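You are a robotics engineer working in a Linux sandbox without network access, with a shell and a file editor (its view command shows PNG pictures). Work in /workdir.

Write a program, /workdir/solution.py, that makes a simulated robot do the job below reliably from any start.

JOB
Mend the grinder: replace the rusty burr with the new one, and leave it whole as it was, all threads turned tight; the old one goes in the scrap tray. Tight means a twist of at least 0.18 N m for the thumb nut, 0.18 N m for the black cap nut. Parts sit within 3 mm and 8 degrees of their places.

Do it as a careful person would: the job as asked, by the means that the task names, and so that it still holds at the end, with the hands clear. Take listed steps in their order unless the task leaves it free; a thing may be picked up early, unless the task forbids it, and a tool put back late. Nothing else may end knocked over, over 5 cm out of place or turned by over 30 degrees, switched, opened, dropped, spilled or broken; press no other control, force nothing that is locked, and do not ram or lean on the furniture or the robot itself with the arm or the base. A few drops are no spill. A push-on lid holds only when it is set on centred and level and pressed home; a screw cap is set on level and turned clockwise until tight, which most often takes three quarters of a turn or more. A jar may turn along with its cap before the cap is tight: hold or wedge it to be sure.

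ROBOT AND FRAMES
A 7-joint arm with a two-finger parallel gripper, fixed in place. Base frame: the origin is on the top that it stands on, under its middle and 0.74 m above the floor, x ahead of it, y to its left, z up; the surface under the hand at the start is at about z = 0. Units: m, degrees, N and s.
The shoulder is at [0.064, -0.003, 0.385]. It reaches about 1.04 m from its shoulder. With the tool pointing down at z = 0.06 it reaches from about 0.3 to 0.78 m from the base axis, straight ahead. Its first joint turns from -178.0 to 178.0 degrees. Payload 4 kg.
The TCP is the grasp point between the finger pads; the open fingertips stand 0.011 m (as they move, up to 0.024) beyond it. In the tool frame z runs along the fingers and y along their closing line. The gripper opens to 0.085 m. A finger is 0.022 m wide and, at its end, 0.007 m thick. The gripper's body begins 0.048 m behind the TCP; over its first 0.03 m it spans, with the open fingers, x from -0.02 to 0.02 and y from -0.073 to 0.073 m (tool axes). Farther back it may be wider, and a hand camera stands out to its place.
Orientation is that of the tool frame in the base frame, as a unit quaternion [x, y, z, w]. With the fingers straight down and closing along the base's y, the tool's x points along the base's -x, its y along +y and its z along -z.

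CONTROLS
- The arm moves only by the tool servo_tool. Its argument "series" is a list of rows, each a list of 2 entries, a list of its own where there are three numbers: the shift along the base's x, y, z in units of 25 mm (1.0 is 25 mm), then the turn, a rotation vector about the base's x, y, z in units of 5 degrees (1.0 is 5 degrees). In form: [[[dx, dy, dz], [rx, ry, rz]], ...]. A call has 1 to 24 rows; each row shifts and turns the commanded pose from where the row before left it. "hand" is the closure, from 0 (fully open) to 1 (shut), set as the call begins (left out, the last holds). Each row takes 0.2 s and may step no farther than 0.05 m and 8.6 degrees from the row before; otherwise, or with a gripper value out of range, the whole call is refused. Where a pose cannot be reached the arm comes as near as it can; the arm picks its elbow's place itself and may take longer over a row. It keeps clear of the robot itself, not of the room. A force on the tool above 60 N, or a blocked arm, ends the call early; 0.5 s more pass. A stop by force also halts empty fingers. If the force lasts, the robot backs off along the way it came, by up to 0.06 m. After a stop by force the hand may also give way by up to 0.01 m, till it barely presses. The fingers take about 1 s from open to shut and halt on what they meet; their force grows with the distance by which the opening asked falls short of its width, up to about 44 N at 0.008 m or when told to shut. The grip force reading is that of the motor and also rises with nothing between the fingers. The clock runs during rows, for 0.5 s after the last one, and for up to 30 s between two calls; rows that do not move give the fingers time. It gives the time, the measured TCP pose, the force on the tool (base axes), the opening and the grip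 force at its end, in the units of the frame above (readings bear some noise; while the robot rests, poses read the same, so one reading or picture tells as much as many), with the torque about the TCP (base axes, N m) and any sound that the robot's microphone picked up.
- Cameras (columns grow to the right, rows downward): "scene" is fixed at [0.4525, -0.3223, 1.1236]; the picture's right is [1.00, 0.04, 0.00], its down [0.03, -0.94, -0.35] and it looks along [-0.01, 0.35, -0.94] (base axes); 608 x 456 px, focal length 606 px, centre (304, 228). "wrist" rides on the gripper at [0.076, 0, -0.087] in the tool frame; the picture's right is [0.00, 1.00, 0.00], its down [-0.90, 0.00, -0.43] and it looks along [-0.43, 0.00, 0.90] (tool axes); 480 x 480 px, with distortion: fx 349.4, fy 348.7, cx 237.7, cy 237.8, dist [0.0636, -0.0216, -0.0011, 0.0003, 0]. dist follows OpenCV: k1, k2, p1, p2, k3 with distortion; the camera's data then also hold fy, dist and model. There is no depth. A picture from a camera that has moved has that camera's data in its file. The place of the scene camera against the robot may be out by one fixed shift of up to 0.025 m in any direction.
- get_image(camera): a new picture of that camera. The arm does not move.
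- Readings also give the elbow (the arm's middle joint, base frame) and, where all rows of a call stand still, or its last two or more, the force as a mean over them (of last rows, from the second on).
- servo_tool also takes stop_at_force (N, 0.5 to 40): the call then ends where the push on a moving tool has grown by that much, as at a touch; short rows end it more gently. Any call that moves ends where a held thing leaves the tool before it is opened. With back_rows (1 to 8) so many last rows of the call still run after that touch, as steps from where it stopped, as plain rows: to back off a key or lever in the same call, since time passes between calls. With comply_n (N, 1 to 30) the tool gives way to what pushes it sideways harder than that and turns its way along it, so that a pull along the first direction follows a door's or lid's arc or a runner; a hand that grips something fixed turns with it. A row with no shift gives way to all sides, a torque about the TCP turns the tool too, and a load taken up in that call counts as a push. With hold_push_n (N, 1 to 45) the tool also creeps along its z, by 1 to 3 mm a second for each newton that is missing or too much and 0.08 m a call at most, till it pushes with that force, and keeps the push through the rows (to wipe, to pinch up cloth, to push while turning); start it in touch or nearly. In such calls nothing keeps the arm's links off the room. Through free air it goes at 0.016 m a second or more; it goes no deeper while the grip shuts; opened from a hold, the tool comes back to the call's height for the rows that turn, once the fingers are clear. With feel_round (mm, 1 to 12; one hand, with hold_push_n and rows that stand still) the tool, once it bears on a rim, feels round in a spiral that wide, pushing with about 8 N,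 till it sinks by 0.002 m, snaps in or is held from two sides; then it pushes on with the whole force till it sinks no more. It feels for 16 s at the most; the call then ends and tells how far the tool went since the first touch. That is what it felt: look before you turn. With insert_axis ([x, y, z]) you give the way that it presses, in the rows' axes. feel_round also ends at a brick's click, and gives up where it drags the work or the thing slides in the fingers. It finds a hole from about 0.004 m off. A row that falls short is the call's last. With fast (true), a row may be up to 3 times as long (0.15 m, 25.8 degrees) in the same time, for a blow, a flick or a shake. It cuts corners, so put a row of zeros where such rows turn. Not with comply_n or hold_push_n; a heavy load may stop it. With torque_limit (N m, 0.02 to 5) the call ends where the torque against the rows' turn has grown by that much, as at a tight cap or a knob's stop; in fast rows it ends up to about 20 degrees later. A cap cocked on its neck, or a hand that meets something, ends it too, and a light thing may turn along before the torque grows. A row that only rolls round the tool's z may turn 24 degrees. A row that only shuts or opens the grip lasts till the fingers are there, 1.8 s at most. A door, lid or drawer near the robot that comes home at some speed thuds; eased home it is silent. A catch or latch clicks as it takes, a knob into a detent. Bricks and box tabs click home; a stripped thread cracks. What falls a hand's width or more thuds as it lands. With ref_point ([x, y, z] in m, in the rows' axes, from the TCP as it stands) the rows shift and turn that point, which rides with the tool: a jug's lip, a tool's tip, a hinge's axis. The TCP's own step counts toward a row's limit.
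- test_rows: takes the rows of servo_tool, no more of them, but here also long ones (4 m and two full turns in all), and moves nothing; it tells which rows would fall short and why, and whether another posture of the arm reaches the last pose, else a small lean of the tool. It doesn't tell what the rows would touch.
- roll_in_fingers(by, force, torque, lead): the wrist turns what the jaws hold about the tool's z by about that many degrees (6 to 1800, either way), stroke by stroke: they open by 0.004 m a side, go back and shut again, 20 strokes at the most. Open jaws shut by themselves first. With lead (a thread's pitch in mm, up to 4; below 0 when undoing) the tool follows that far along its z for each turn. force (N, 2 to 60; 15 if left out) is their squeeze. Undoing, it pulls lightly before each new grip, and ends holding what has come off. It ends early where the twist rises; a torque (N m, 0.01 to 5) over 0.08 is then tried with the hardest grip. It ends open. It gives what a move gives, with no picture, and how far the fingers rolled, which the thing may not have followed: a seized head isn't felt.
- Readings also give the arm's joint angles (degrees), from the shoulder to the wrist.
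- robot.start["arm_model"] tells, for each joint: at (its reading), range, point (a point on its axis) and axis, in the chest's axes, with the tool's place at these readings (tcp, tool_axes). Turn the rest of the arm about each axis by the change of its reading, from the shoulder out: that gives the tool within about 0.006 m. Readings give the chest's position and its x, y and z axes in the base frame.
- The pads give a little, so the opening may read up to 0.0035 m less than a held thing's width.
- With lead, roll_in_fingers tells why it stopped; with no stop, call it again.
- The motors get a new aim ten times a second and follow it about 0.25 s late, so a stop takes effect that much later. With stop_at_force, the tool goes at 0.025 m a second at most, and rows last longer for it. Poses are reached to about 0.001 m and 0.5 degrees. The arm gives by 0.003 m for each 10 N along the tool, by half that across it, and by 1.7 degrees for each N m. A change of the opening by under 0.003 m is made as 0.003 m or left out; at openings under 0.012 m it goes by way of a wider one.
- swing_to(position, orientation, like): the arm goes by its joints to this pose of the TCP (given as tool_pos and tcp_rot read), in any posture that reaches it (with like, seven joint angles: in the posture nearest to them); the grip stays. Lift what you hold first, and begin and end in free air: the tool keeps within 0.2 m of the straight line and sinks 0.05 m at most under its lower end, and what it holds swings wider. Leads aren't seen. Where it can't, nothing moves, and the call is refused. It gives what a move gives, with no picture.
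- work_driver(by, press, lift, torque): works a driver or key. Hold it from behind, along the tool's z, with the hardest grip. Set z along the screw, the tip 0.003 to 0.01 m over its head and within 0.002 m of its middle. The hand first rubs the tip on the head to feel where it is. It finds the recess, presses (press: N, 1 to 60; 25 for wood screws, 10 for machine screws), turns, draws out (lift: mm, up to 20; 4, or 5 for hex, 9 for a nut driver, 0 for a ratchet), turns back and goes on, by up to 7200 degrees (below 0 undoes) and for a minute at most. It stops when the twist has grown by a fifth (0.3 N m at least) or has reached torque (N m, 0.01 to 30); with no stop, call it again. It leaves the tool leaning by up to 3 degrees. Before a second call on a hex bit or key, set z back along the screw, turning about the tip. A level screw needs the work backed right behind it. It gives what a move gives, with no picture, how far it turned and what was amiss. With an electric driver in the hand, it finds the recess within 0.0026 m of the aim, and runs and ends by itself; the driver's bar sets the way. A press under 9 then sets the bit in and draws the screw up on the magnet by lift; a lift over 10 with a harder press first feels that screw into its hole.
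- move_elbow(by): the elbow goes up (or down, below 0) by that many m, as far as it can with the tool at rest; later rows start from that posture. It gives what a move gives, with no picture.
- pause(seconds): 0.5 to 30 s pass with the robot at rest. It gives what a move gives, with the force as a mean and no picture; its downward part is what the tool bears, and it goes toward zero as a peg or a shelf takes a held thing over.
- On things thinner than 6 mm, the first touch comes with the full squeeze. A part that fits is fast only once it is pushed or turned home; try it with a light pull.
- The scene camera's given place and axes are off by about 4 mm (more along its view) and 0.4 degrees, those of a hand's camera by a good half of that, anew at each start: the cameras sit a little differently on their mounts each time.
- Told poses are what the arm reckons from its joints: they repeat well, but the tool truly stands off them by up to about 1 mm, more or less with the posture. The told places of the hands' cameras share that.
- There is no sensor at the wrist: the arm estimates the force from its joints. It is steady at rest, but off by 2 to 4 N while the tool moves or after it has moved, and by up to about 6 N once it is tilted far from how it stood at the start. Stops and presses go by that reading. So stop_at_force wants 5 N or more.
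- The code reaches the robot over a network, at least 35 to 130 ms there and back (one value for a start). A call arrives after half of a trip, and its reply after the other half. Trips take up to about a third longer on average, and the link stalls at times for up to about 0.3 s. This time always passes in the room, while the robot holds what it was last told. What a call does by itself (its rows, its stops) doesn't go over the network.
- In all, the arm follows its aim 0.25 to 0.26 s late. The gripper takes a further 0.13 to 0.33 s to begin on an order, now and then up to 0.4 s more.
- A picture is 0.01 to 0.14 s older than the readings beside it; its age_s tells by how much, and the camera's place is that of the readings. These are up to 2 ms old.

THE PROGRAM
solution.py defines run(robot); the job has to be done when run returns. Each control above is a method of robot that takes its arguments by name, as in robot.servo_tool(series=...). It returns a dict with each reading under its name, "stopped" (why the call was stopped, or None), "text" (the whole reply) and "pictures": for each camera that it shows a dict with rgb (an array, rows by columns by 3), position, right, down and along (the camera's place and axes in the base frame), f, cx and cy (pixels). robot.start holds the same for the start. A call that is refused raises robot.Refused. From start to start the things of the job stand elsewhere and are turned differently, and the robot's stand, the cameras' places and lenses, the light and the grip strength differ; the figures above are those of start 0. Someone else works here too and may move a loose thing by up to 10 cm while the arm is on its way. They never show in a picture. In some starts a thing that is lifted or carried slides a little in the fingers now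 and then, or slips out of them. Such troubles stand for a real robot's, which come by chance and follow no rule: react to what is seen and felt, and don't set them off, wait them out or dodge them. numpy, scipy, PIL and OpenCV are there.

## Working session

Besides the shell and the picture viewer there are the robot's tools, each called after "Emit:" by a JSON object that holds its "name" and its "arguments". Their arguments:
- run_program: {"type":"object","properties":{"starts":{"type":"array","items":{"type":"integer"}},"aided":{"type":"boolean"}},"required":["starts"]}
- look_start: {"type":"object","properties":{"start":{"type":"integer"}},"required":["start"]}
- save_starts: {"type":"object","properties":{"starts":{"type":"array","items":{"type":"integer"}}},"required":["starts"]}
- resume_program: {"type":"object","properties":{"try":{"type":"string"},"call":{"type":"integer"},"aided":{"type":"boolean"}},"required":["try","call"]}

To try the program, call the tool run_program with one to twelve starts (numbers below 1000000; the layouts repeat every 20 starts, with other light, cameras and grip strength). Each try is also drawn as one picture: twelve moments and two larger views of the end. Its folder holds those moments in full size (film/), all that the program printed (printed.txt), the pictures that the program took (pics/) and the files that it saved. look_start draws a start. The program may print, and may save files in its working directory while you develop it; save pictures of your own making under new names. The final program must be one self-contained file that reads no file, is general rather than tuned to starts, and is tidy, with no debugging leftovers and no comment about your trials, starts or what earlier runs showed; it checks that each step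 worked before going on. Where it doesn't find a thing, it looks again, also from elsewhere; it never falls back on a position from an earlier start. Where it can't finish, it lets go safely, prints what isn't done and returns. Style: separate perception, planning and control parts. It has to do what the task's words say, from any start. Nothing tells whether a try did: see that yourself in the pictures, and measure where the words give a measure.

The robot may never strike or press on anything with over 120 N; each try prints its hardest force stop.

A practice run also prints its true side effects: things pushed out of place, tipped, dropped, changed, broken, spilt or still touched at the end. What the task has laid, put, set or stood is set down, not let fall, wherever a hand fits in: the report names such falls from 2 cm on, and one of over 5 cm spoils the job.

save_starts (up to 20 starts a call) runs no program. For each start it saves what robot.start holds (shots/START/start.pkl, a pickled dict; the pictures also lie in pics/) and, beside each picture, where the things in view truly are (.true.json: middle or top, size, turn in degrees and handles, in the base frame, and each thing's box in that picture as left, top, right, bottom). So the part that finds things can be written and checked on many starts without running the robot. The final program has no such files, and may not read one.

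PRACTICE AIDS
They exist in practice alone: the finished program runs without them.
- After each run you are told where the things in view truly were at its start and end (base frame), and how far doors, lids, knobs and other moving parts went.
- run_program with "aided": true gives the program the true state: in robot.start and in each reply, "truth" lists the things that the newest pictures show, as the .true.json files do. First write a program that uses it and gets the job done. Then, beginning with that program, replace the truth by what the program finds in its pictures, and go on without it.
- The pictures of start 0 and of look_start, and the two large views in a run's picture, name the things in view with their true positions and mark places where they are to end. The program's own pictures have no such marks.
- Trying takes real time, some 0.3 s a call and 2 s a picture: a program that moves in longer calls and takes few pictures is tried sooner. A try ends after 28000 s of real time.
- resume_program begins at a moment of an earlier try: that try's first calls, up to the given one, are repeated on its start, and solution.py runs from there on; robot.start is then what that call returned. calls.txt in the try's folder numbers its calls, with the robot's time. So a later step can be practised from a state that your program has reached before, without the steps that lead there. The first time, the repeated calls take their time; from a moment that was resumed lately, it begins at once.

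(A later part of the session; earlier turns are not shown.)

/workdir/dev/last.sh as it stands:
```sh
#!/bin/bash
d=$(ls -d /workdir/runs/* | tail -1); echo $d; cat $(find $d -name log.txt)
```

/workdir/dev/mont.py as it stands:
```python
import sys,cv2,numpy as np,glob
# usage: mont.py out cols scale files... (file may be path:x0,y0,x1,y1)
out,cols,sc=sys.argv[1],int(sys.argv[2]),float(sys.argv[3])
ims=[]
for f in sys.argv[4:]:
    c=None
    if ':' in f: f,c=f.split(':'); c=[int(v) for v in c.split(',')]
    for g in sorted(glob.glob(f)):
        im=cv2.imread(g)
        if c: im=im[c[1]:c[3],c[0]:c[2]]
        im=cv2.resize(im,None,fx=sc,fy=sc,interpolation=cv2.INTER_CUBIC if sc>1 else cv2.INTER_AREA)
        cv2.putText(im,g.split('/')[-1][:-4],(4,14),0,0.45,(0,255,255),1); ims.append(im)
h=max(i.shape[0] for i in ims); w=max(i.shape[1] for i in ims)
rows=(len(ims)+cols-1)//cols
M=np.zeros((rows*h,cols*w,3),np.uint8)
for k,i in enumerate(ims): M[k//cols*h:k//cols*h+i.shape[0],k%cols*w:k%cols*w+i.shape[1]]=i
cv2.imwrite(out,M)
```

View /workdir/v/a.png

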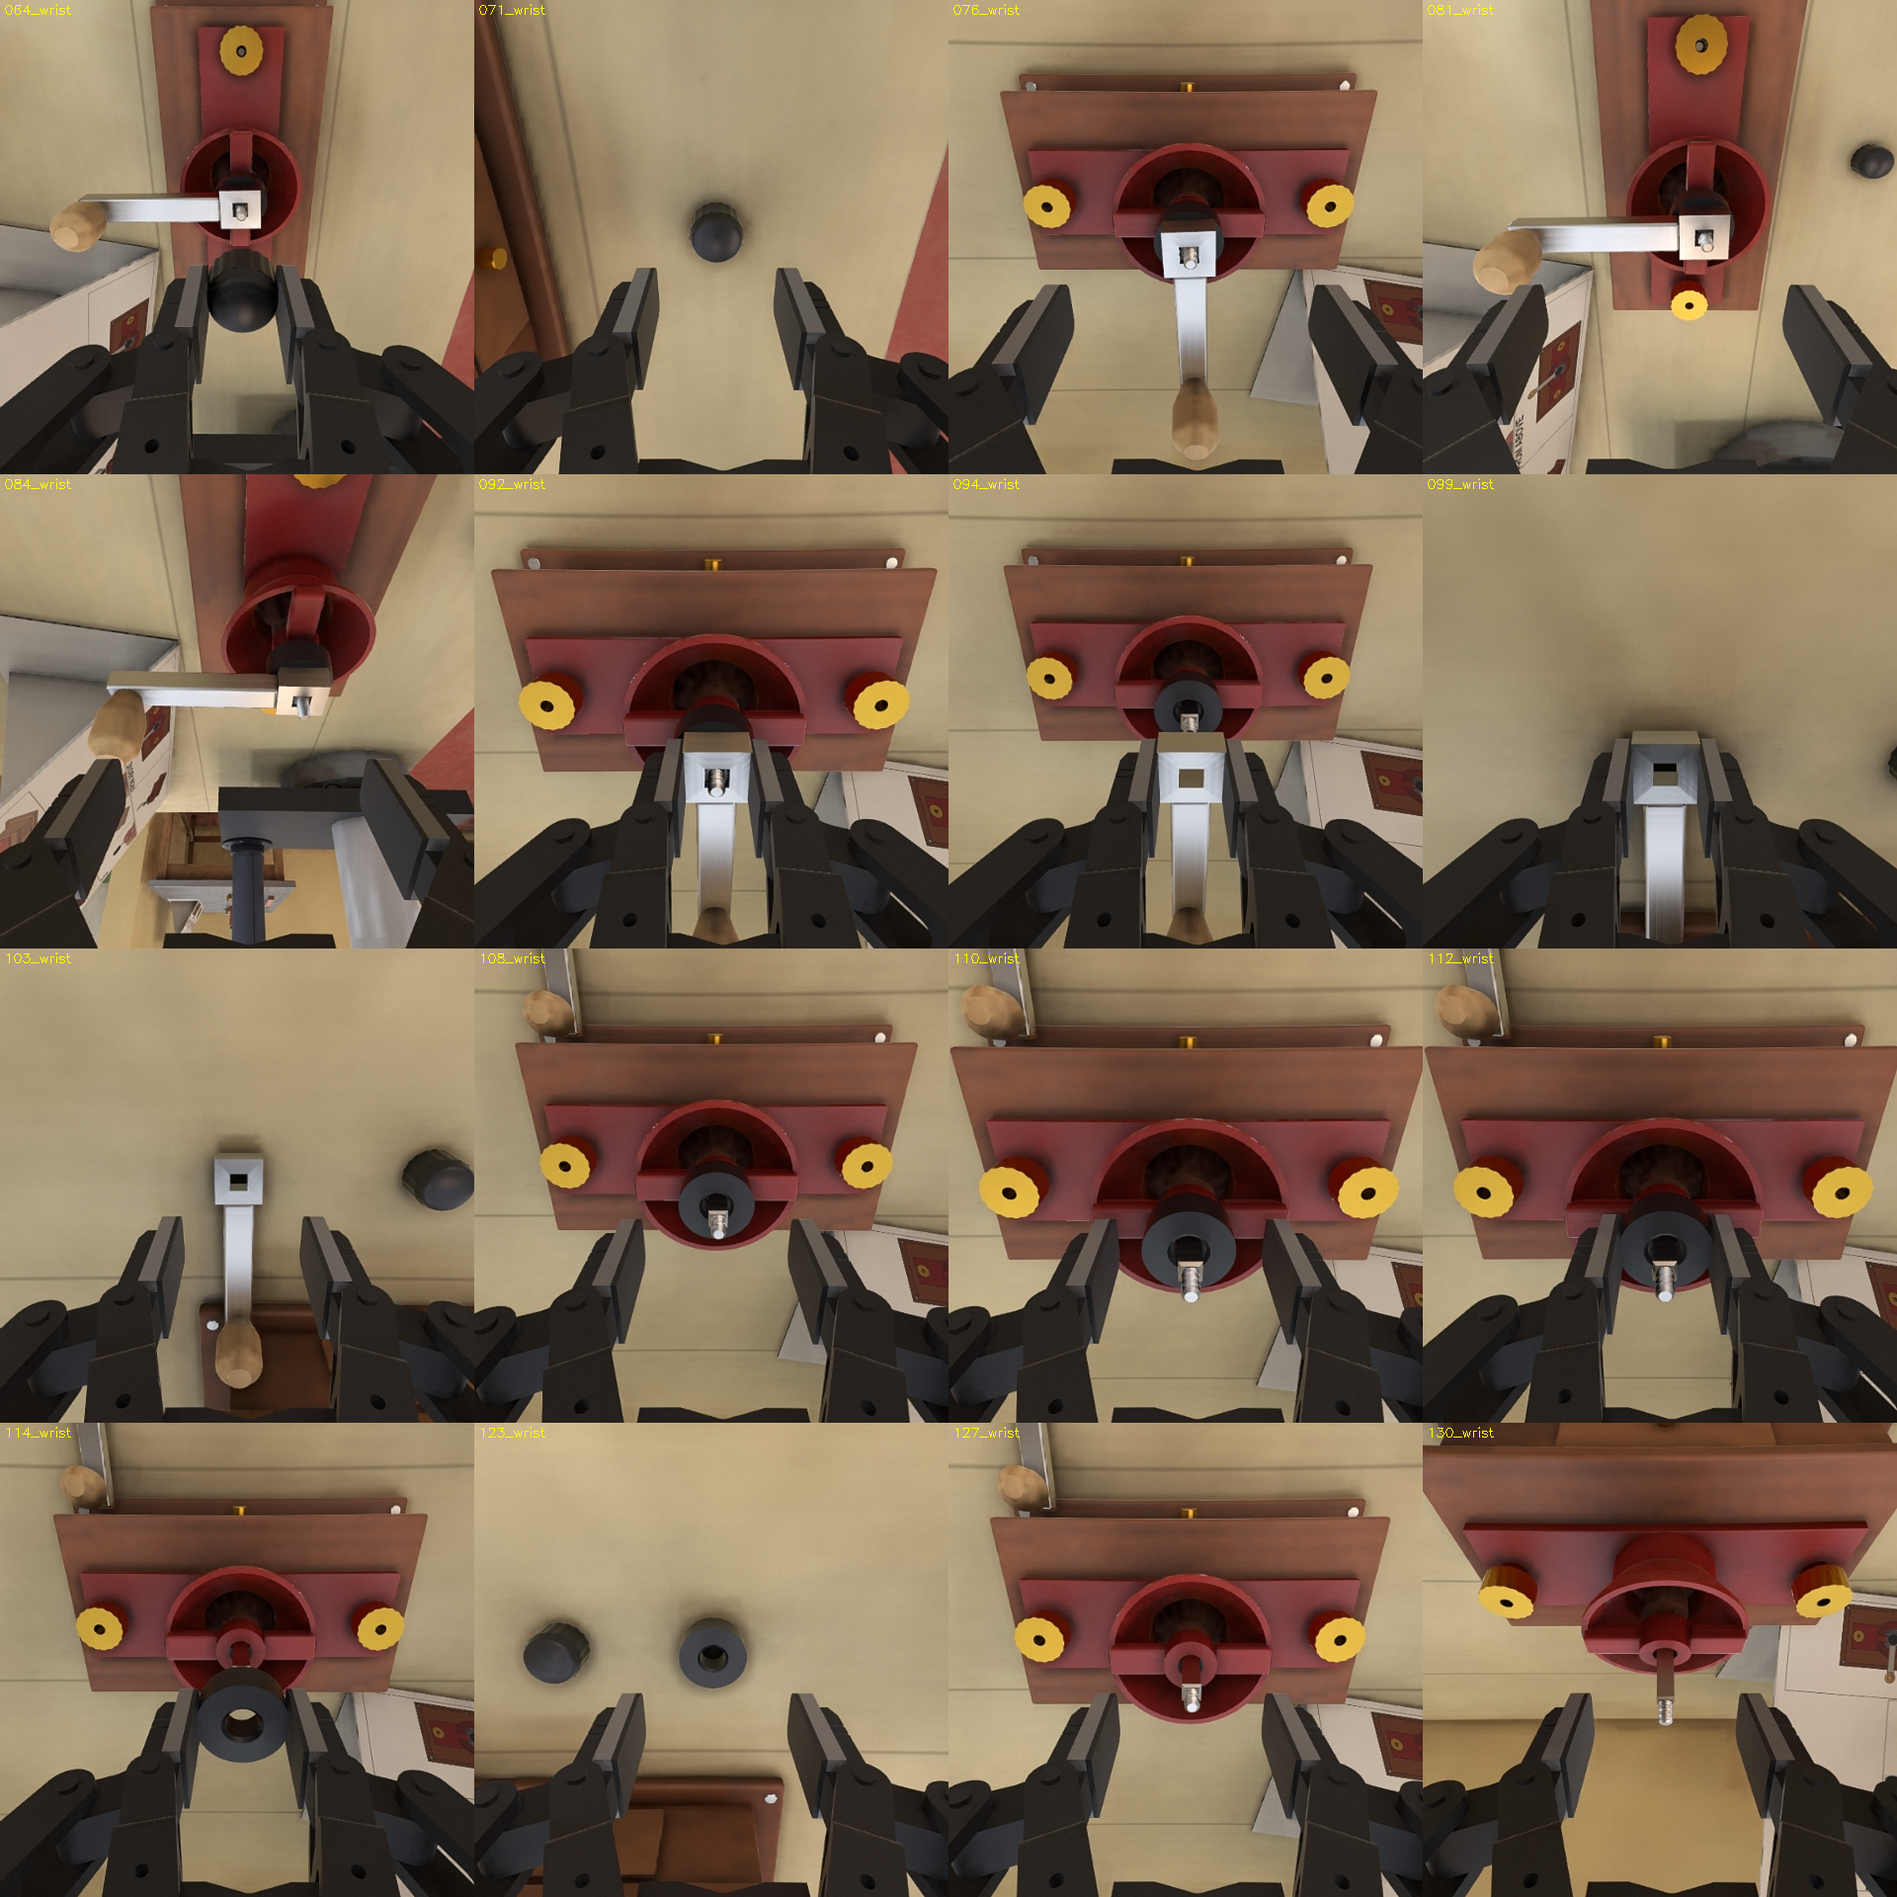

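```bash
cd /workdir; tail -2 runs/005_start0/calls.txt; cat > dev/base.py <<'EOF'
import numpy as np, cv2, math, pickle
from scipy.spatial.transform import Rotation as Rot
_LOG=open('log.txt','w')
def print(*a):
    _LOG.write(' '.join(str(x) for x in a)+'\n'); _LOG.flush()
def down(yaw):
    a=math.radians(yaw); x=np.array([math.cos(a),math.sin(a),0]); z=np.array([0,0,-1.])
    return np.column_stack([x,np.cross(z,x),z])
def heading(R): return math.degrees(math.atan2(R[1,0],R[0,0]))
def hand(gap): return float(np.clip(1-gap/0.0852,0,1))
CAM_P=np.array([0.076,0,-0.087])
CAM_R=np.column_stack([[0,1,0],[-0.9023,0,-0.431],[-0.431,0,0.9023]])
Z=[[0,0,0],[0,0,0]]
STD=['time','tool_pos','tcp_rot','contact_force','wrist_torque','finger_gap','grasp_force','joint angles','elbow','chest position','chest axes',"joints allow a turn about the tool's z of",'mean force']
class Arm:
    def __init__(s,robot):
        s.r=robot; s.last=robot.start; s.sync()
    def sync(s): s.cp=s.p; s.cR=s.R
    @property
    def p(s): return np.array(s.last['tool_pos'])
    @property
    def R(s): return Rot.from_quat(s.last['tcp_rot']).as_matrix()
    def servo(s,rows,**k):
        s.last=s.r.servo_tool(series=rows,**k)
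        for d,r in rows:
            s.cp=s.cp+np.array(d)*0.025; s.cR=Rot.from_rotvec(np.radians(r)*5).as_matrix()@s.cR
        if s.last['stopped'] or 'hold_push_n' in k: s.sync()
        return s.last
    def rows(s,p,R=None,step=0.045,ang=8.0,n=None):
        d=np.array(p)-s.cp
        rv=np.zeros(3) if R is None else np.degrees(Rot.from_matrix(R@s.cR.T).as_rotvec())
        if n is None: n=max(1,math.ceil(np.linalg.norm(d)/step),math.ceil(np.linalg.norm(rv)/ang))
        return [[(d/n/0.025).tolist(),(rv/n/5).tolist()] for _ in range(n)]
    def move(s,p,R=None,step=0.045,ang=8.0,**k):
        rows=s.rows(p,R,step,ang)
        for i in range(0,len(rows),24):
            s.servo(rows[i:i+24],**k)
            if s.last['stopped']: break
        return s.last
    def rollrows(s,deg,step=23):
        n=math.ceil(abs(deg)/step); ax=-s.cR[:,2]
        return [[[0,0,0],(ax*deg/n/5).tolist()]]*n
    def swing(s,p,yaw):
        az=math.degrees(math.atan2(p[1],p[0]-0.06))
        like=[az,20,0,90,0,70,(yaw-az+180)%360-180]
        s.last=s.r.swing_to(position=list(map(float,p)),orientation=Rot.from_matrix(down(yaw)).as_quat().tolist(),like=like)
        s.cp=np.array(p,float); s.cR=down(yaw)
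    def pic(s,names=(),cam='wrist'):
        r=s.r.get_image(camera=cam)
        for t in r.get('truth',[]):
            if any(n in t['name'] for n in names): print('    TRUE',t['name'],t.get('centre',t.get('top')),t['yaw'],t.get('tilt'))
        s.truth=r.get('truth')
        return r['pictures'][cam]
    def show(s,tag=''):
        l=s.last; R=s.R
        print(f"{tag} t{l['time']} p{l['tool_pos']} e{np.round((s.p-s.cp)*1e3,1).tolist()} h{heading(R):.1f} F{l['contact_force']} T{l['wrist_torque']} gap {l['finger_gap']} {l['grasp_force']} J3,7 {l['joint angles'][2]},{l['joint angles'][6]}")
        for t in l['text'].split('\n'):
            if t.split(':')[0] not in STD: print('    >>',t[:230])
def cam_pose(eye,target,right):
    z=np.array(target,float)-eye; z/=np.linalg.norm(z)
    x=np.array(right,float)-z*np.dot(z,right)
    x/=np.linalg.norm(x); y=np.cross(z,x)
    Rc=np.column_stack([x,y,z]); R=Rc@CAM_R.T
    return np.array(eye)-R@CAM_P,R
def sidepic(a,target,heading_,dist,elev):
    h=math.radians(heading_); e=math.radians(elev)
    d=np.array([math.cos(h)*math.cos(e),math.sin(h)*math.cos(e),math.sin(e)])
    p,R=cam_pose(np.array(target)+dist*d,target,right=[math.sin(h),-math.cos(h),0])
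    a.move(p,R); a.pic()
EOF
cat > dev/e5.py <<'EOF'
def unscrew(a,xy,h0,z0,half,n):
    a.servo([Z]+a.rollrows(-half),hand=hand(0.036),torque_limit=0.6); a.show('wind')
    for k in range(n):
        a.servo([Z]+a.rollrows(2*half),hand=1); a.show(f'turn{k}')
        if k>=12 and k%1==0:
            z=a.cp[2]
            a.servo([[[0,0,0.12],[0,0,0]],Z,Z]); a.show('   pull')
            if a.p[2]-z>0.002 and a.last['contact_force'][2]>-3: return
            a.move([*xy,z])
        a.servo([Z]+a.rollrows(-2*half)+[[[0,0,2*half/360/25],[0,0,0]]],hand=hand(0.036))
        if k<2: a.show('back')
def run(robot):
    a=Arm(robot)
    a.swing([0.535,0.16,0.22],0); a.show()
    a.move([0.535,0.16,0.15],hand=hand(0.036)); a.pic()
    a.move([0.535,0.16,0.110],step=0.02); a.show(); a.pic()
    for i in range(6):
        a.servo(a.rollrows(15),torque_limit=0.4); a.show('free')
        if a.last['stopped']: break
    a.pic()
    a.move([0.535,0.16,0.110],down(0))
    unscrew(a,[0.535,0.16],0,0.11,60,24)
    a.move([0.535,0.16,a.cp[2]],down(0)); a.move([0.535,0.16,0.15],step=0.01,stop_at_force=15); a.show(); a.pic(['thumb'])
EOF
cat dev/base.py dev/e5.py > solution.py
```

```text
110 345.6 s get_image
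111 347.4 s servo_tool
```

Emit:
{"name": "resume_program", "arguments": {"try": "005_start0", "call": 111, "aided": true}}

```text
start 0: the program ran to its end; ended at 490 s after 63 calls; force stops 0; side effects: bmill nut2 is still touched; picture: runs/006_start0/film.png
truly, at the start (base frame, m): new burr middle [0.732, 0.013, 0.018], turned -91.0 degrees; grinder hopper middle [0.45, 0.16, 0.1], turned 0.0 degrees; black collar middle [0.45, 0.16, 0.137], turned 0.0 degrees; grinder crank middle [0.45, 0.204, 0.168], turned 90.0 degrees; thumb nut middle [0.365, 0.16, 0.087], turned 0.0 degrees; thumb nut middle [0.535, 0.16, 0.087], turned 0.0 degrees; black cap nut middle [0.45, 0.16, 0.167], turned 0.0 degrees; rusty burr middle [0.45, 0.16, 0.088], turned 0.0 degrees; bmill scrap top [0.8, 0.16, 0.004], turned 0.0 degrees; leaflet middle [0.151, 0.381, 0.133], turned -10.0 degrees
truly, at the end (base frame, m): new burr middle [0.732, 0.013, 0.018], turned -91.0 degrees; grinder hopper middle [0.45, 0.16, 0.1], turned 0.0 degrees; black collar middle [0.371, 0.0, 0.007], turned 2.0 degrees; grinder crank middle [0.55, 0.041, 0.029], turned 90.0 degrees; thumb nut middle [0.365, 0.16, 0.087], turned 0.0 degrees; thumb nut middle [0.536, 0.16, 0.127], turned -55.0 degrees; black cap nut middle [0.45, 0.0, 0.011], turned 179.0 degrees; rusty burr middle [0.45, 0.16, 0.088], turned 0.0 degrees; bmill scrap top [0.8, 0.16, 0.004], turned 0.0 degrees; scrap tray middle [0.8, 0.16, 0.015], turned 0.0 degrees; leaflet middle [0.151, 0.381, 0.133], turned -10.0 degrees
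```

```bash
cd /workdir; dev/last.sh ; ls $(ls -d runs/* | tail -1)/pics/*.png | xargs -n1 basename | tr '\n' ' '
```

```text
/workdir/runs/006_start0
 t352.4 p[0.5356, 0.1592, 0.2196] e[0.6, -0.8, -0.4] h-0.1 F[0.5, 0.1, 2.3] T[-0.11, 0.16, -0.01] gap 0.0548 0.2 J3,7 13.1,-10.1
 t354.7 p[0.5357, 0.1596, 0.1098] e[0.7, -0.4, -0.2] h-0.2 F[-0.2, 0.5, 1.8] T[-0.03, 0.07, 0.01] gap 0.0355 0.1 J3,7 10.3,-8.1
free t355.7 p[0.5353, 0.1599, 0.1105] e[0.3, -0.1, 0.5] h14.9 F[-0.3, 0.2, 0.6] T[-0.18, -0.12, 0.17] gap 0.0355 0.1 J3,7 6.4,2.8
free t356.5 p[0.5351, 0.1604, 0.1103] e[0.1, 0.4, 0.3] h30.0 F[1.7, -0.2, 2.1] T[0.03, 0.25, 0.12] gap 0.0355 0.0 J3,7 2.4,13.7
free t357.4 p[0.5351, 0.16, 0.1104] e[0.1, 0.0, 0.4] h45.0 F[0.9, -0.6, 1.8] T[0.2, 0.07, -0.17] gap 0.0355 0.1 J3,7 -1.5,24.7
free t358.3 p[0.5352, 0.1599, 0.1104] e[0.2, -0.1, 0.4] h59.9 F[0.3, 0.8, 0.6] T[-0.1, 0.17, -0.03] gap 0.0355 0.2 J3,7 -5.4,35.6
free t359.2 p[0.535, 0.1593, 0.1104] e[0.0, -0.7, 0.4] h75.1 F[1.3, 0.7, 1.8] T[-0.27, 0.29, 0.02] gap 0.0355 0.1 J3,7 -9.5,46.7
free t360.0 p[0.5355, 0.1598, 0.1101] e[0.5, -0.2, 0.1] h89.9 F[0.7, 0.4, 1.8] T[-0.22, -0.13, 0.12] gap 0.0355 0.0 J3,7 -13.4,57.6
wind t364.8 p[0.5357, 0.1605, 0.1109] e[0.7, 0.5, 0.9] h-60.3 F[1.3, 0.1, 1.4] T[-0.09, 0.14, 0.1] gap 0.0355 0.1 J3,7 41.3,-42.4
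turn0 t367.7 p[0.5349, 0.1601, 0.1106] e[-0.1, 0.1, 0.6] h59.9 F[0.3, 0.5, 0.5] T[-0.19, 0.17, 0.08] gap 0.0248 43.9 J3,7 -5.3,35.5
back t370.7 p[0.5356, 0.1601, 0.1105] e[0.6, 0.1, 0.2] h-60.0 F[0.8, -0.5, 1.2] T[-0.12, 0.3, 0.05] gap 0.036 0.1 J3,7 39.9,-43.0
turn1 t373.7 p[0.5351, 0.1602, 0.1107] e[0.1, 0.2, 0.4] h60.3 F[-1.4, -0.9, 0.1] T[-0.09, -0.12, 0.01] gap 0.0268 43.7 J3,7 -7.3,34.5
back t376.7 p[0.5356, 0.1599, 0.1109] e[0.6, -0.1, 0.2] h-60.0 F[0.7, -0.9, 1.4] T[0.04, -0.07, -0.05] gap 0.0355 0.1 J3,7 35.3,-46.0
turn2 t379.7 p[0.5351, 0.1602, 0.1113] e[0.1, 0.2, 0.6] h60.1 F[-0.7, 0.1, 3.2] T[-0.22, 0.02, -0.03] gap 0.0264 43.9 J3,7 -8.6,32.7
turn3 t386.3 p[0.5349, 0.1603, 0.1115] e[-0.1, 0.3, 0.5] h60.3 F[0.4, 2.2, 0.2] T[-0.27, 0.11, -0.02] gap 0.0248 43.6 J3,7 -9.2,32.7
turn4 t392.3 p[0.5351, 0.1603, 0.1118] e[0.1, 0.3, 0.5] h60.3 F[1.1, 0.2, 0.5] T[-0.02, 0.22, -0.02] gap 0.0268 44.8 J3,7 -8.9,32.2
turn5 t398.4 p[0.5352, 0.1601, 0.1123] e[0.2, 0.1, 0.6] h60.3 F[-0.1, -2.0, 1.5] T[0.07, -0.14, 0.06] gap 0.0268 43.9 J3,7 -10.3,31.3
turn6 t404.2 p[0.5351, 0.1598, 0.1124] e[0.1, -0.2, 0.4] h60.0 F[-0.3, -0.6, 3.2] T[-0.05, 0.11, -0.02] gap 0.0248 44.5 J3,7 -10.6,31.1
turn7 t410.4 p[0.5351, 0.1601, 0.1128] e[0.1, 0.1, 0.5] h60.3 F[-1.9, -1.0, 4.6] T[-0.01, 0.21, 0.08] gap 0.0268 44.1 J3,7 -10.7,31.0
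turn8 t416.5 p[0.5351, 0.16, 0.1131] e[0.1, 0.0, 0.4] h60.1 F[-3.6, -0.5, 4.3] T[-0.03, -0.15, -0.01] gap 0.0268 43.7 J3,7 -10.7,30.9
turn9 t423.3 p[0.535, 0.1599, 0.1133] e[0.0, -0.1, 0.3] h60.3 F[-3.8, 0.1, 2.7] T[-0.14, 0.04, 0.18] gap 0.0248 43.6 J3,7 -11.0,30.6
turn10 t429.4 p[0.535, 0.16, 0.1136] e[0.0, 0.0, 0.3] h60.1 F[-2.9, -0.8, 6.9] T[-0.06, 0.0, 0.06] gap 0.0268 43.6 J3,7 -10.7,30.7
turn11 t435.8 p[0.535, 0.16, 0.1139] e[0.0, 0.0, 0.2] h60.2 F[1.4, 0.1, 3.5] T[-0.1, 0.27, -0.02] gap 0.0268 43.7 J3,7 -10.9,30.7
turn12 t442.1 p[0.5349, 0.1597, 0.114] e[-0.1, -0.3, -0.0] h60.4 F[-2.8, -0.2, 1.7] T[-0.06, 0.13, -0.16] gap 0.0248 44.3 J3,7 -11.2,31.0
   pull t443.3 p[0.5349, 0.1597, 0.114] e[-0.1, -0.3, -3.0] h60.3 F[-2.6, 0.3, -3.4] T[-0.02, 0.09, -0.05] gap 0.0248 43.6 J3,7 -11.1,30.8
turn13 t450.3 p[0.5352, 0.1603, 0.1144] e[0.2, 0.3, 0.1] h60.3 F[0.2, 2.2, 0.7] T[-0.12, -0.07, 0.1] gap 0.0268 44.2 J3,7 -11.2,30.5
   pull t451.5 p[0.5352, 0.1603, 0.1144] e[0.2, 0.3, -2.9] h60.5 F[2.3, 2.7, -5.2] T[-0.07, -0.16, 0.14] gap 0.0268 44.0 J3,7 -11.2,30.6
turn14 t458.4 p[0.5352, 0.1603, 0.1149] e[0.2, 0.3, 0.2] h60.3 F[-1.3, 2.6, 2.4] T[-0.07, -0.09, -0.03] gap 0.0268 43.8 J3,7 -11.1,30.6
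   pull t459.7 p[0.5351, 0.1603, 0.1149] e[0.1, 0.3, -2.8] h60.4 F[0.8, 3.2, -3.4] T[-0.05, -0.12, 0.0] gap 0.0268 43.8 J3,7 -11.2,30.7
turn15 t466.9 p[0.5349, 0.1599, 0.1152] e[-0.1, -0.1, 0.2] h60.0 F[-0.7, 1.3, 2.2] T[-0.19, 0.03, 0.0] gap 0.0248 43.8 J3,7 -11.0,30.2
   pull t468.1 p[0.5348, 0.1599, 0.1152] e[-0.2, -0.1, -2.8] h60.0 F[2.0, 2.0, -6.3] T[-0.22, -0.03, 0.05] gap 0.0248 44.1 J3,7 -11.0,30.3
turn16 t475.2 p[0.5349, 0.1596, 0.1154] e[-0.1, -0.4, 0.1] h60.7 F[-3.7, 0.3, 0.6] T[-0.26, 0.12, -0.1] gap 0.0268 44.0 J3,7 -11.1,31.0
   pull t476.4 p[0.5349, 0.1596, 0.1154] e[-0.1, -0.4, -2.9] h60.3 F[-2.7, 0.5, -3.3] T[-0.28, 0.06, -0.1] gap 0.0268 43.5 J3,7 -11.0,30.7
turn17 t484.1 p[0.5353, 0.1596, 0.1155] e[0.3, -0.4, -0.2] h60.1 F[1.7, 1.0, 0.6] T[-0.02, 0.24, 0.02] gap 0.0268 44.4 J3,7 -11.4,30.4
   pull t485.4 p[0.5353, 0.1597, 0.1184] e[0.3, -0.3, -0.3] h59.7 F[1.0, 0.6, 0.3] T[-0.25, 0.22, 0.07] gap 0.0268 43.8 J3,7 -11.5,30.3
 t489.5 p[0.5358, 0.1596, 0.1498] e[0.8, -0.4, -0.2] h0.0 F[-0.6, 0.3, 2.4] T[-0.09, -0.14, 0.06] gap 0.0264 43.4 J3,7 4.4,-14.6
    TRUE thumb nut [0.365, 0.16, 0.087] 0.0 0
    TRUE thumb nut [0.536, 0.16, 0.127] -55.0 0
137_wrist.png 139_wrist.png 146_wrist.png 203_wrist.png 
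```

```bash
cd /workdir; tail -2 runs/006_start0/calls.txt; cat > dev/e6.py <<'EOF'
def unscrew(a,xy,half,n):
    a.servo([Z]+a.rollrows(-half),hand=hand(0.036),torque_limit=0.6); a.show('wind')
    for k in range(n):
        a.servo([Z]+a.rollrows(2*half),hand=1); a.show(f'turn{k}')
        if (k+1)*2*half>=1950:
            z=a.cp[2]
            a.servo([[[0,0,0.12],[0,0,0]],Z,Z]); a.show('   pull')
            if a.p[2]-z>0.002: return
            a.move([*xy,z])
        a.servo([Z]+a.rollrows(-2*half)+[[[0,0,2*half/360/25],[0,0,0]]],hand=hand(0.036))
def put(a,xy,h,z,gap,name):
    a.move([*a.cp[:2],0.27]); a.move([*xy,0.27],down(h)); a.move([*xy,z+0.006])
    a.move([*xy,z-0.01],step=0.002,stop_at_force=6); a.show('down')
    a.servo([Z],hand=hand(gap)); a.move([*xy,z+0.05]); a.pic([name]); 
def run(robot):
    a=Arm(robot)
    put(a,[0.62,0.0],0,0.034,0.045,'thumb')
    a.move([0.62,0,0.22]); a.move([0.365,0.16,0.22],down(-80)); a.move([0.365,0.16,0.22],down(-90))
    a.move([0.365,0.16,0.15],hand=hand(0.036)); a.pic()
    a.move([0.365,0.16,0.110],step=0.02); a.show(); a.pic()
    a.move([0.365,0.16,0.110],down(-60))
    unscrew(a,[0.365,0.16],75,24)
    a.move([0.365,0.16,0.15],step=0.01,stop_at_force=15); a.show(); a.pic(['thumb'])
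    put(a,[0.62,-0.07],0,0.034,0.045,'thumb')
    a.move([0.62,-0.07,0.25]); a.move([0.45,0.16,0.25],down(-90)); a.pic()
    a.move([0.45,0.16,0.19],hand=hand(0.032)); a.pic()
    a.move([0.45,0.16,0.143],step=0.005,stop_at_force=8); a.show('at boss'); a.pic()
    a.servo([Z],hand=1); a.show('grip'); a.pic(['hopper'])
    a.move([0.45,0.16,0.17],step=0.005,stop_at_force=15); a.show('lift'); a.pic(['hopper'])
    a.move([0.45,0.16,0.21],step=0.005,stop_at_force=15); a.show('lift'); a.pic(['hopper'])
    a.move([0.45,0.16,0.26],step=0.005,stop_at_force=15); a.show('lift'); a.pic(['hopper'])
    put(a,[0.62,0.33],-90,0.073,0.032,'hopper')
    a.move([0.62,0.33,0.25]); a.move([0.45,0.16,0.25]); a.pic(['burr'])
    a.move([0.45,0.16,0.19],hand=hand(0.045)); a.pic()
    a.move([0.45,0.16,0.30]); sidepic(a,[0.45,0.16,0.11],-90,0.19,30); a.move([0.45,0.16,0.30],down(-90)); a.move([0.45,0.16,0.19])
    a.move([0.45,0.16,0.118],step=0.005,stop_at_force=8); a.show('at burr'); a.pic()
    a.servo([Z],hand=1); a.show('grip'); a.pic(['burr'])
    a.move([0.45,0.16,0.17],step=0.005,stop_at_force=15); a.show('lift'); a.pic(['burr'])
    a.move([0.45,0.16,0.22],step=0.005,stop_at_force=15); a.show('lift'); a.pic(['burr'])
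    a.move([0.45,0.16,0.26]); a.swing([0.7,0.16,0.2],10)
    print(robot.test_rows(series=a.rows([0.8,0.16,0.2],n=1)+[[[0,0,-6],[0,0,0]]])['text'])
    a.move([0.8,0.16,0.15]); a.show(); a.pic(); a.move([0.8,0.16,0.06]); a.show()
    a.move([0.8,0.16,0.04],step=0.002,stop_at_force=6); a.show('down')
    a.servo([Z],hand=hand(0.04)); a.move([0.8,0.16,0.12]); a.pic(['burr']); 
    a.move([0.732,0.013,0.12],down(0)); a.pic(); a.move([0.732,0.013,0.048],step=0.02); a.pic();
    a.servo([Z],hand=1); a.show('grip'); a.pic(['burr'])
    a.move([0.732,0.013,0.25]); a.move([0.45,0.16,0.25],down(-90)); a.pic(['burr']); a.move([0.45,0.16,0.22]); a.pic(['burr'])
EOF
cat dev/base.py dev/e6.py > solution.py
```

```text
173 489.5 s servo_tool
174 489.6 s get_image
```

Emit:
{"name": "resume_program", "arguments": {"try": "006_start0", "call": 174, "aided": true}}

```text
start 0: the program ran to its end; ended at 705 s after 124 calls; force stops 0; side effects: bmill burr is still touched; picture: runs/007_start0/film.png
truly, at the start (base frame, m): new burr middle [0.732, 0.013, 0.018], turned -91.0 degrees; grinder hopper middle [0.45, 0.16, 0.1], turned 0.0 degrees; black collar middle [0.45, 0.16, 0.137], turned 0.0 degrees; grinder crank middle [0.45, 0.204, 0.168], turned 90.0 degrees; thumb nut middle [0.365, 0.16, 0.087], turned 0.0 degrees; thumb nut middle [0.535, 0.16, 0.087], turned 0.0 degrees; black cap nut middle [0.45, 0.16, 0.167], turned 0.0 degrees; rusty burr middle [0.45, 0.16, 0.088], turned 0.0 degrees; bmill scrap top [0.8, 0.16, 0.004], turned 0.0 degrees; leaflet middle [0.151, 0.381, 0.133], turned -10.0 degrees
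truly, at the end (base frame, m): new burr middle [0.436, 0.147, 0.185], turned 179.0 degrees; grinder hopper middle [0.773, 0.14, 0.06], turned 104.0 degrees; black collar middle [0.371, 0.0, 0.007], turned 2.0 degrees; grinder crank middle [0.55, 0.041, 0.029], turned 90.0 degrees; thumb nut middle [0.619, -0.07, 0.011], turned -132.0 degrees; thumb nut middle [0.593, 0.165, 0.011], turned -17.0 degrees; black cap nut middle [0.45, 0.0, 0.011], turned 179.0 degrees; rusty burr middle [0.45, 0.16, 0.088], turned 0.0 degrees; leaflet middle [0.151, 0.381, 0.133], turned -10.0 degrees; scrap tray middle [0.8, 0.158, 0.015], turned 1.0 degrees
```

```bash
cd /workdir; dev/last.sh | grep -v '^turn[0-9] ' ; ls $(ls -d runs/* | tail -1)/pics/*.png | xargs -n1 basename | tr '\n' ' '
```

```text
/workdir/runs/007_start0
down t498.4 p[0.6202, 0.0002, 0.0245] e[0.2, 0.2, 0.5] h0.0 F[0.9, -0.4, 1.3] T[0.05, 0.21, 0.13] gap 0.0 35.1 J3,7 3.7,4.4
    TRUE thumb nut [0.593, 0.165, 0.011] -17.0 180
 t509.9 p[0.3646, 0.1593, 0.109] e[-0.4, -0.7, -1.0] h-90.0 F[1.4, 0.0, 2.8] T[-0.16, 0.26, 0.24] gap 0.036 0.1 J3,7 15.7,-87.8
wind t513.2 p[0.3645, 0.1594, 0.1092] e[-0.5, -0.6, -0.8] h-135.1 F[0.3, 2.5, 1.7] T[-0.31, 0.1, -0.04] gap 0.036 0.0 J3,7 27.7,-116.5
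turn10 t579.2 p[0.3648, 0.1597, 0.1141] e[-0.2, -0.3, -0.1] h15.4 F[0.1, -0.2, 3.6] T[-0.03, 0.0, 0.0] gap 0.0248 43.9 J3,7 -4.5,-21.2
turn11 t585.5 p[0.3654, 0.16, 0.1142] e[0.4, 0.0, -0.4] h15.2 F[2.5, 0.2, 0.4] T[-0.01, -0.15, 0.01] gap 0.0268 43.7 J3,7 -4.1,-20.4
turn12 t591.7 p[0.3654, 0.1601, 0.1148] e[0.4, 0.1, -0.2] h15.3 F[3.6, 0.2, 3.2] T[0.0, 0.02, 0.22] gap 0.0268 43.4 J3,7 -4.1,-20.3
   pull t593.0 p[0.3654, 0.1601, 0.1148] e[0.4, 0.1, -3.2] h15.3 F[5.2, 1.0, -5.0] T[0.01, 0.0, 0.21] gap 0.0268 43.9 J3,7 -4.1,-20.3
turn13 t600.2 p[0.3655, 0.1598, 0.1147] e[0.5, -0.2, -0.7] h15.1 F[3.4, 0.4, 2.0] T[-0.26, 0.14, -0.11] gap 0.0248 43.7 J3,7 -4.3,-20.7
   pull t601.5 p[0.3655, 0.1598, 0.1147] e[0.5, -0.2, -3.7] h15.1 F[5.0, 1.2, -5.5] T[-0.28, 0.12, -0.11] gap 0.0248 44.0 J3,7 -4.3,-20.7
turn14 t608.6 p[0.3649, 0.1599, 0.1154] e[-0.1, -0.1, -0.4] h15.3 F[3.3, 0.6, 2.1] T[0.0, 0.09, -0.06] gap 0.0268 43.9 J3,7 -3.4,-20.3
   pull t609.8 p[0.3641, 0.1602, 0.1176] e[-0.9, 0.2, -1.2] h14.9 F[2.7, 0.0, 1.1] T[0.15, 0.17, 0.05] gap 0.0268 43.7 J3,7 -3.5,-20.5
turn15 t617.1 p[0.3651, 0.1602, 0.1154] e[0.1, 0.2, -0.8] h15.3 F[0.4, -0.9, 0.8] T[-0.01, -0.33, 0.06] gap 0.0268 43.9 J3,7 -3.7,-19.4
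   pull t618.3 p[0.3647, 0.1599, 0.1183] e[-0.3, -0.1, -0.9] h15.1 F[0.6, -0.8, 0.7] T[0.0, -0.13, 0.03] gap 0.0268 43.8 J3,7 -3.8,-19.5
 t620.2 p[0.3642, 0.1597, 0.1497] e[-0.8, -0.3, -0.3] h15.1 F[-0.2, -0.6, -0.2] T[0.02, 0.01, -0.08] gap 0.0268 44.3 J3,7 -5.1,-18.8
    TRUE thumb nut [0.364, 0.16, 0.128] -117.0 0
    TRUE thumb nut [0.593, 0.165, 0.011] -17.0 180
down t627.9 p[0.6199, -0.0698, 0.0329] e[0.0, 0.0, 0.0] h0.2 F[0.2, -0.1, 1.6] T[0.06, 0.01, 0.2] gap 0.0268 43.1 J3,7 -0.2,7.2
    >> stopped in row 7: the force on the tool changed by as much as was asked; the commanded pose now lies on the row's line, as far along as the tool got
    TRUE thumb nut [0.619, -0.07, 0.011] -132.0 0
    TRUE thumb nut [0.593, 0.165, 0.011] -17.0 180
at boss t639.8 p[0.4493, 0.1601, 0.1492] e[0.0, 0.0, 0.0] h-90.2 F[-1.5, 0.7, 2.4] T[-0.17, -0.15, 0.12] gap 0.0316 0.0 J3,7 17.6,-95.4
    >> stopped in row 10: the force on the tool changed by as much as was asked; the commanded pose now lies on the row's line, as far along as the tool got
grip t641.3 p[0.4496, 0.1601, 0.1497] e[0.3, 0.0, 0.5] h-90.2 F[0.3, 1.0, 3.0] T[-0.07, 0.03, 0.22] gap 0.026 43.9 J3,7 17.6,-95.4
    TRUE grinder hopper [0.45, 0.16, 0.1] 0.0 0
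lift t643.1 p[0.4497, 0.1603, 0.1702] e[-0.3, 0.3, 0.2] h-90.2 F[1.2, 0.6, -1.3] T[0.03, 0.27, -0.12] gap 0.026 44.1 J3,7 19.0,-96.4
    TRUE grinder hopper [0.45, 0.16, 0.121] 0.0 0
lift t645.4 p[0.4502, 0.1605, 0.2081] e[0.0, 0.0, 0.0] h-90.2 F[1.0, -0.8, 1.3] T[0.13, 0.18, 0.06] gap 0.0 35.5 J3,7 21.0,-98.2
    >> stopped in row 9: the held thing left the tool; the commanded pose is now the measured one
    TRUE grinder hopper [0.45, 0.16, 0.1] -1.0 0
lift t648.5 p[0.4504, 0.1605, 0.2597] e[0.4, 0.5, -0.3] h-90.2 F[-0.2, -0.1, 0.2] T[-0.04, 0.14, -0.08] gap 0.0 35.1 J3,7 22.9,-100.7
    TRUE grinder hopper [0.45, 0.16, 0.1] -1.0 0
down t655.2 p[0.6199, 0.3303, 0.0623] e[-0.1, 0.3, -0.7] h-90.2 F[-0.4, 0.5, 1.2] T[-0.23, 0.0, 0.03] gap 0.0 35.2 J3,7 18.3,-109.8
    TRUE grinder hopper [0.45, 0.16, 0.1] -1.0 0
    TRUE new burr [0.732, 0.013, 0.018] -91.0 0
    TRUE rusty burr [0.45, 0.16, 0.088] 0.0 0
at burr t672.0 p[0.4508, 0.1603, 0.1477] e[0.0, 0.0, 0.0] h-89.9 F[-0.8, 0.2, 3.6] T[-0.17, -0.15, -0.08] gap 0.0451 0.8 J3,7 15.0,-96.3
    >> stopped in row 11: the force on the tool changed by as much as was asked; the commanded pose now lies on the row's line, as far along as the tool got
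grip t673.8 p[0.4505, 0.1605, 0.1497] e[-0.3, 0.2, 2.0] h-89.9 F[-1.3, 0.1, 6.5] T[-0.24, -0.25, -0.02] gap 0.026 43.9 J3,7 15.1,-96.5
    TRUE new burr [0.732, 0.013, 0.018] -91.0 0
    TRUE rusty burr [0.45, 0.16, 0.088] 0.0 0
lift t675.6 p[0.4495, 0.1596, 0.1699] e[-0.5, -0.4, -0.1] h-89.8 F[0.0, 0.3, -3.1] T[0.02, 0.01, 0.02] gap 0.026 43.9 J3,7 16.3,-97.2
    TRUE new burr [0.732, 0.013, 0.018] -91.0 0
    TRUE rusty burr [0.45, 0.16, 0.088] 0.0 0
lift t678.6 p[0.4491, 0.1598, 0.2195] e[-0.9, -0.2, -0.5] h-89.9 F[0.3, -0.2, -3.4] T[0.02, 0.02, 0.06] gap 0.026 43.5 J3,7 18.6,-99.5
    TRUE new burr [0.732, 0.013, 0.018] -91.0 0
    TRUE rusty burr [0.45, 0.16, 0.088] 0.0 0
would fall short: row 1, 2 (row 1: joint 4 at its end (1 is at the shoulder); short by 0.032 m and 0.0 degrees; no clear posture reaches the last pose from here; it does with the tool turned by [3.0, -15.0, 0.0] degrees about the base axes)
 t688.0 p[0.7733, 0.1595, 0.1624] e[-26.7, -0.5, 12.4] h10.1 F[-0.6, 0.1, -2.8] T[-0.1, -0.25, 0.16] gap 0.026 43.9 J3,7 24.1,-2.0
    >> out of reach, approached as far as the arm can: row 3 (row 3: joint 4 at its end (1 is at the shoulder); short by 0.029 m and 0.0 degrees)
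 t689.4 p[0.7798, 0.1624, 0.1094] e[-20.2, 2.4, 49.4] h10.3 F[-10.1, -3.6, 41.0] T[-0.09, 0.34, 0.04] gap 0.026 44.0 J3,7 24.3,0.4
down t690.9 p[0.7793, 0.1628, 0.1097] e[0.0, 0.0, 0.0] h10.4 F[0.5, -0.8, 0.2] T[0.01, 0.49, 0.07] gap 0.026 43.9 J3,7 24.0,0.5
    >> stopped in row 5: the force on the tool changed by as much as was asked; the commanded pose now lies on the row's line, as far along as the tool got
    TRUE new burr [0.732, 0.013, 0.018] -91.0 0
grip t699.2 p[0.7193, 0.0144, 0.044] e[-12.7, 1.4, -4.0] h-0.1 F[-1.7, 0.6, 6.3] T[-0.28, -0.24, 0.04] gap 0.0232 43.6 J3,7 25.1,12.8
    TRUE new burr [0.735, 0.014, 0.018] -91.0 0
    TRUE new burr [0.436, 0.147, 0.215] 179.0 0
    TRUE rusty burr [0.45, 0.16, 0.088] 0.0 0
    TRUE new burr [0.436, 0.147, 0.185] 179.0 0
    TRUE rusty burr [0.45, 0.16, 0.088] 0.0 0
204_wrist.png 212_wrist.png 217_wrist.png 219_wrist.png 265_wrist.png 272_wrist.png 275_wrist.png 277_wrist.png 279_wrist.png 281_wrist.png 283_wrist.png 285_wrist.png 287_wrist.png 295_wrist.png 298_wrist.png 300_wrist.png 303_wrist.png 307_wrist.png 309_wrist.png 311_wrist.png 313_wrist.png 319_wrist.png 324_wrist.png 326_wrist.png 328_wrist.png 330_wrist.png 333_wrist.png 335_wrist.png 
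```

```bash
cd /workdir; P=runs/007_start0/pics; python3 dev/mont.py v/a.png 4 1.0 $P/{204,212,217,265,272,275,279,283,285,311,313,319,326,328,330,335}_wrist.png
```

```text
(no output)
```

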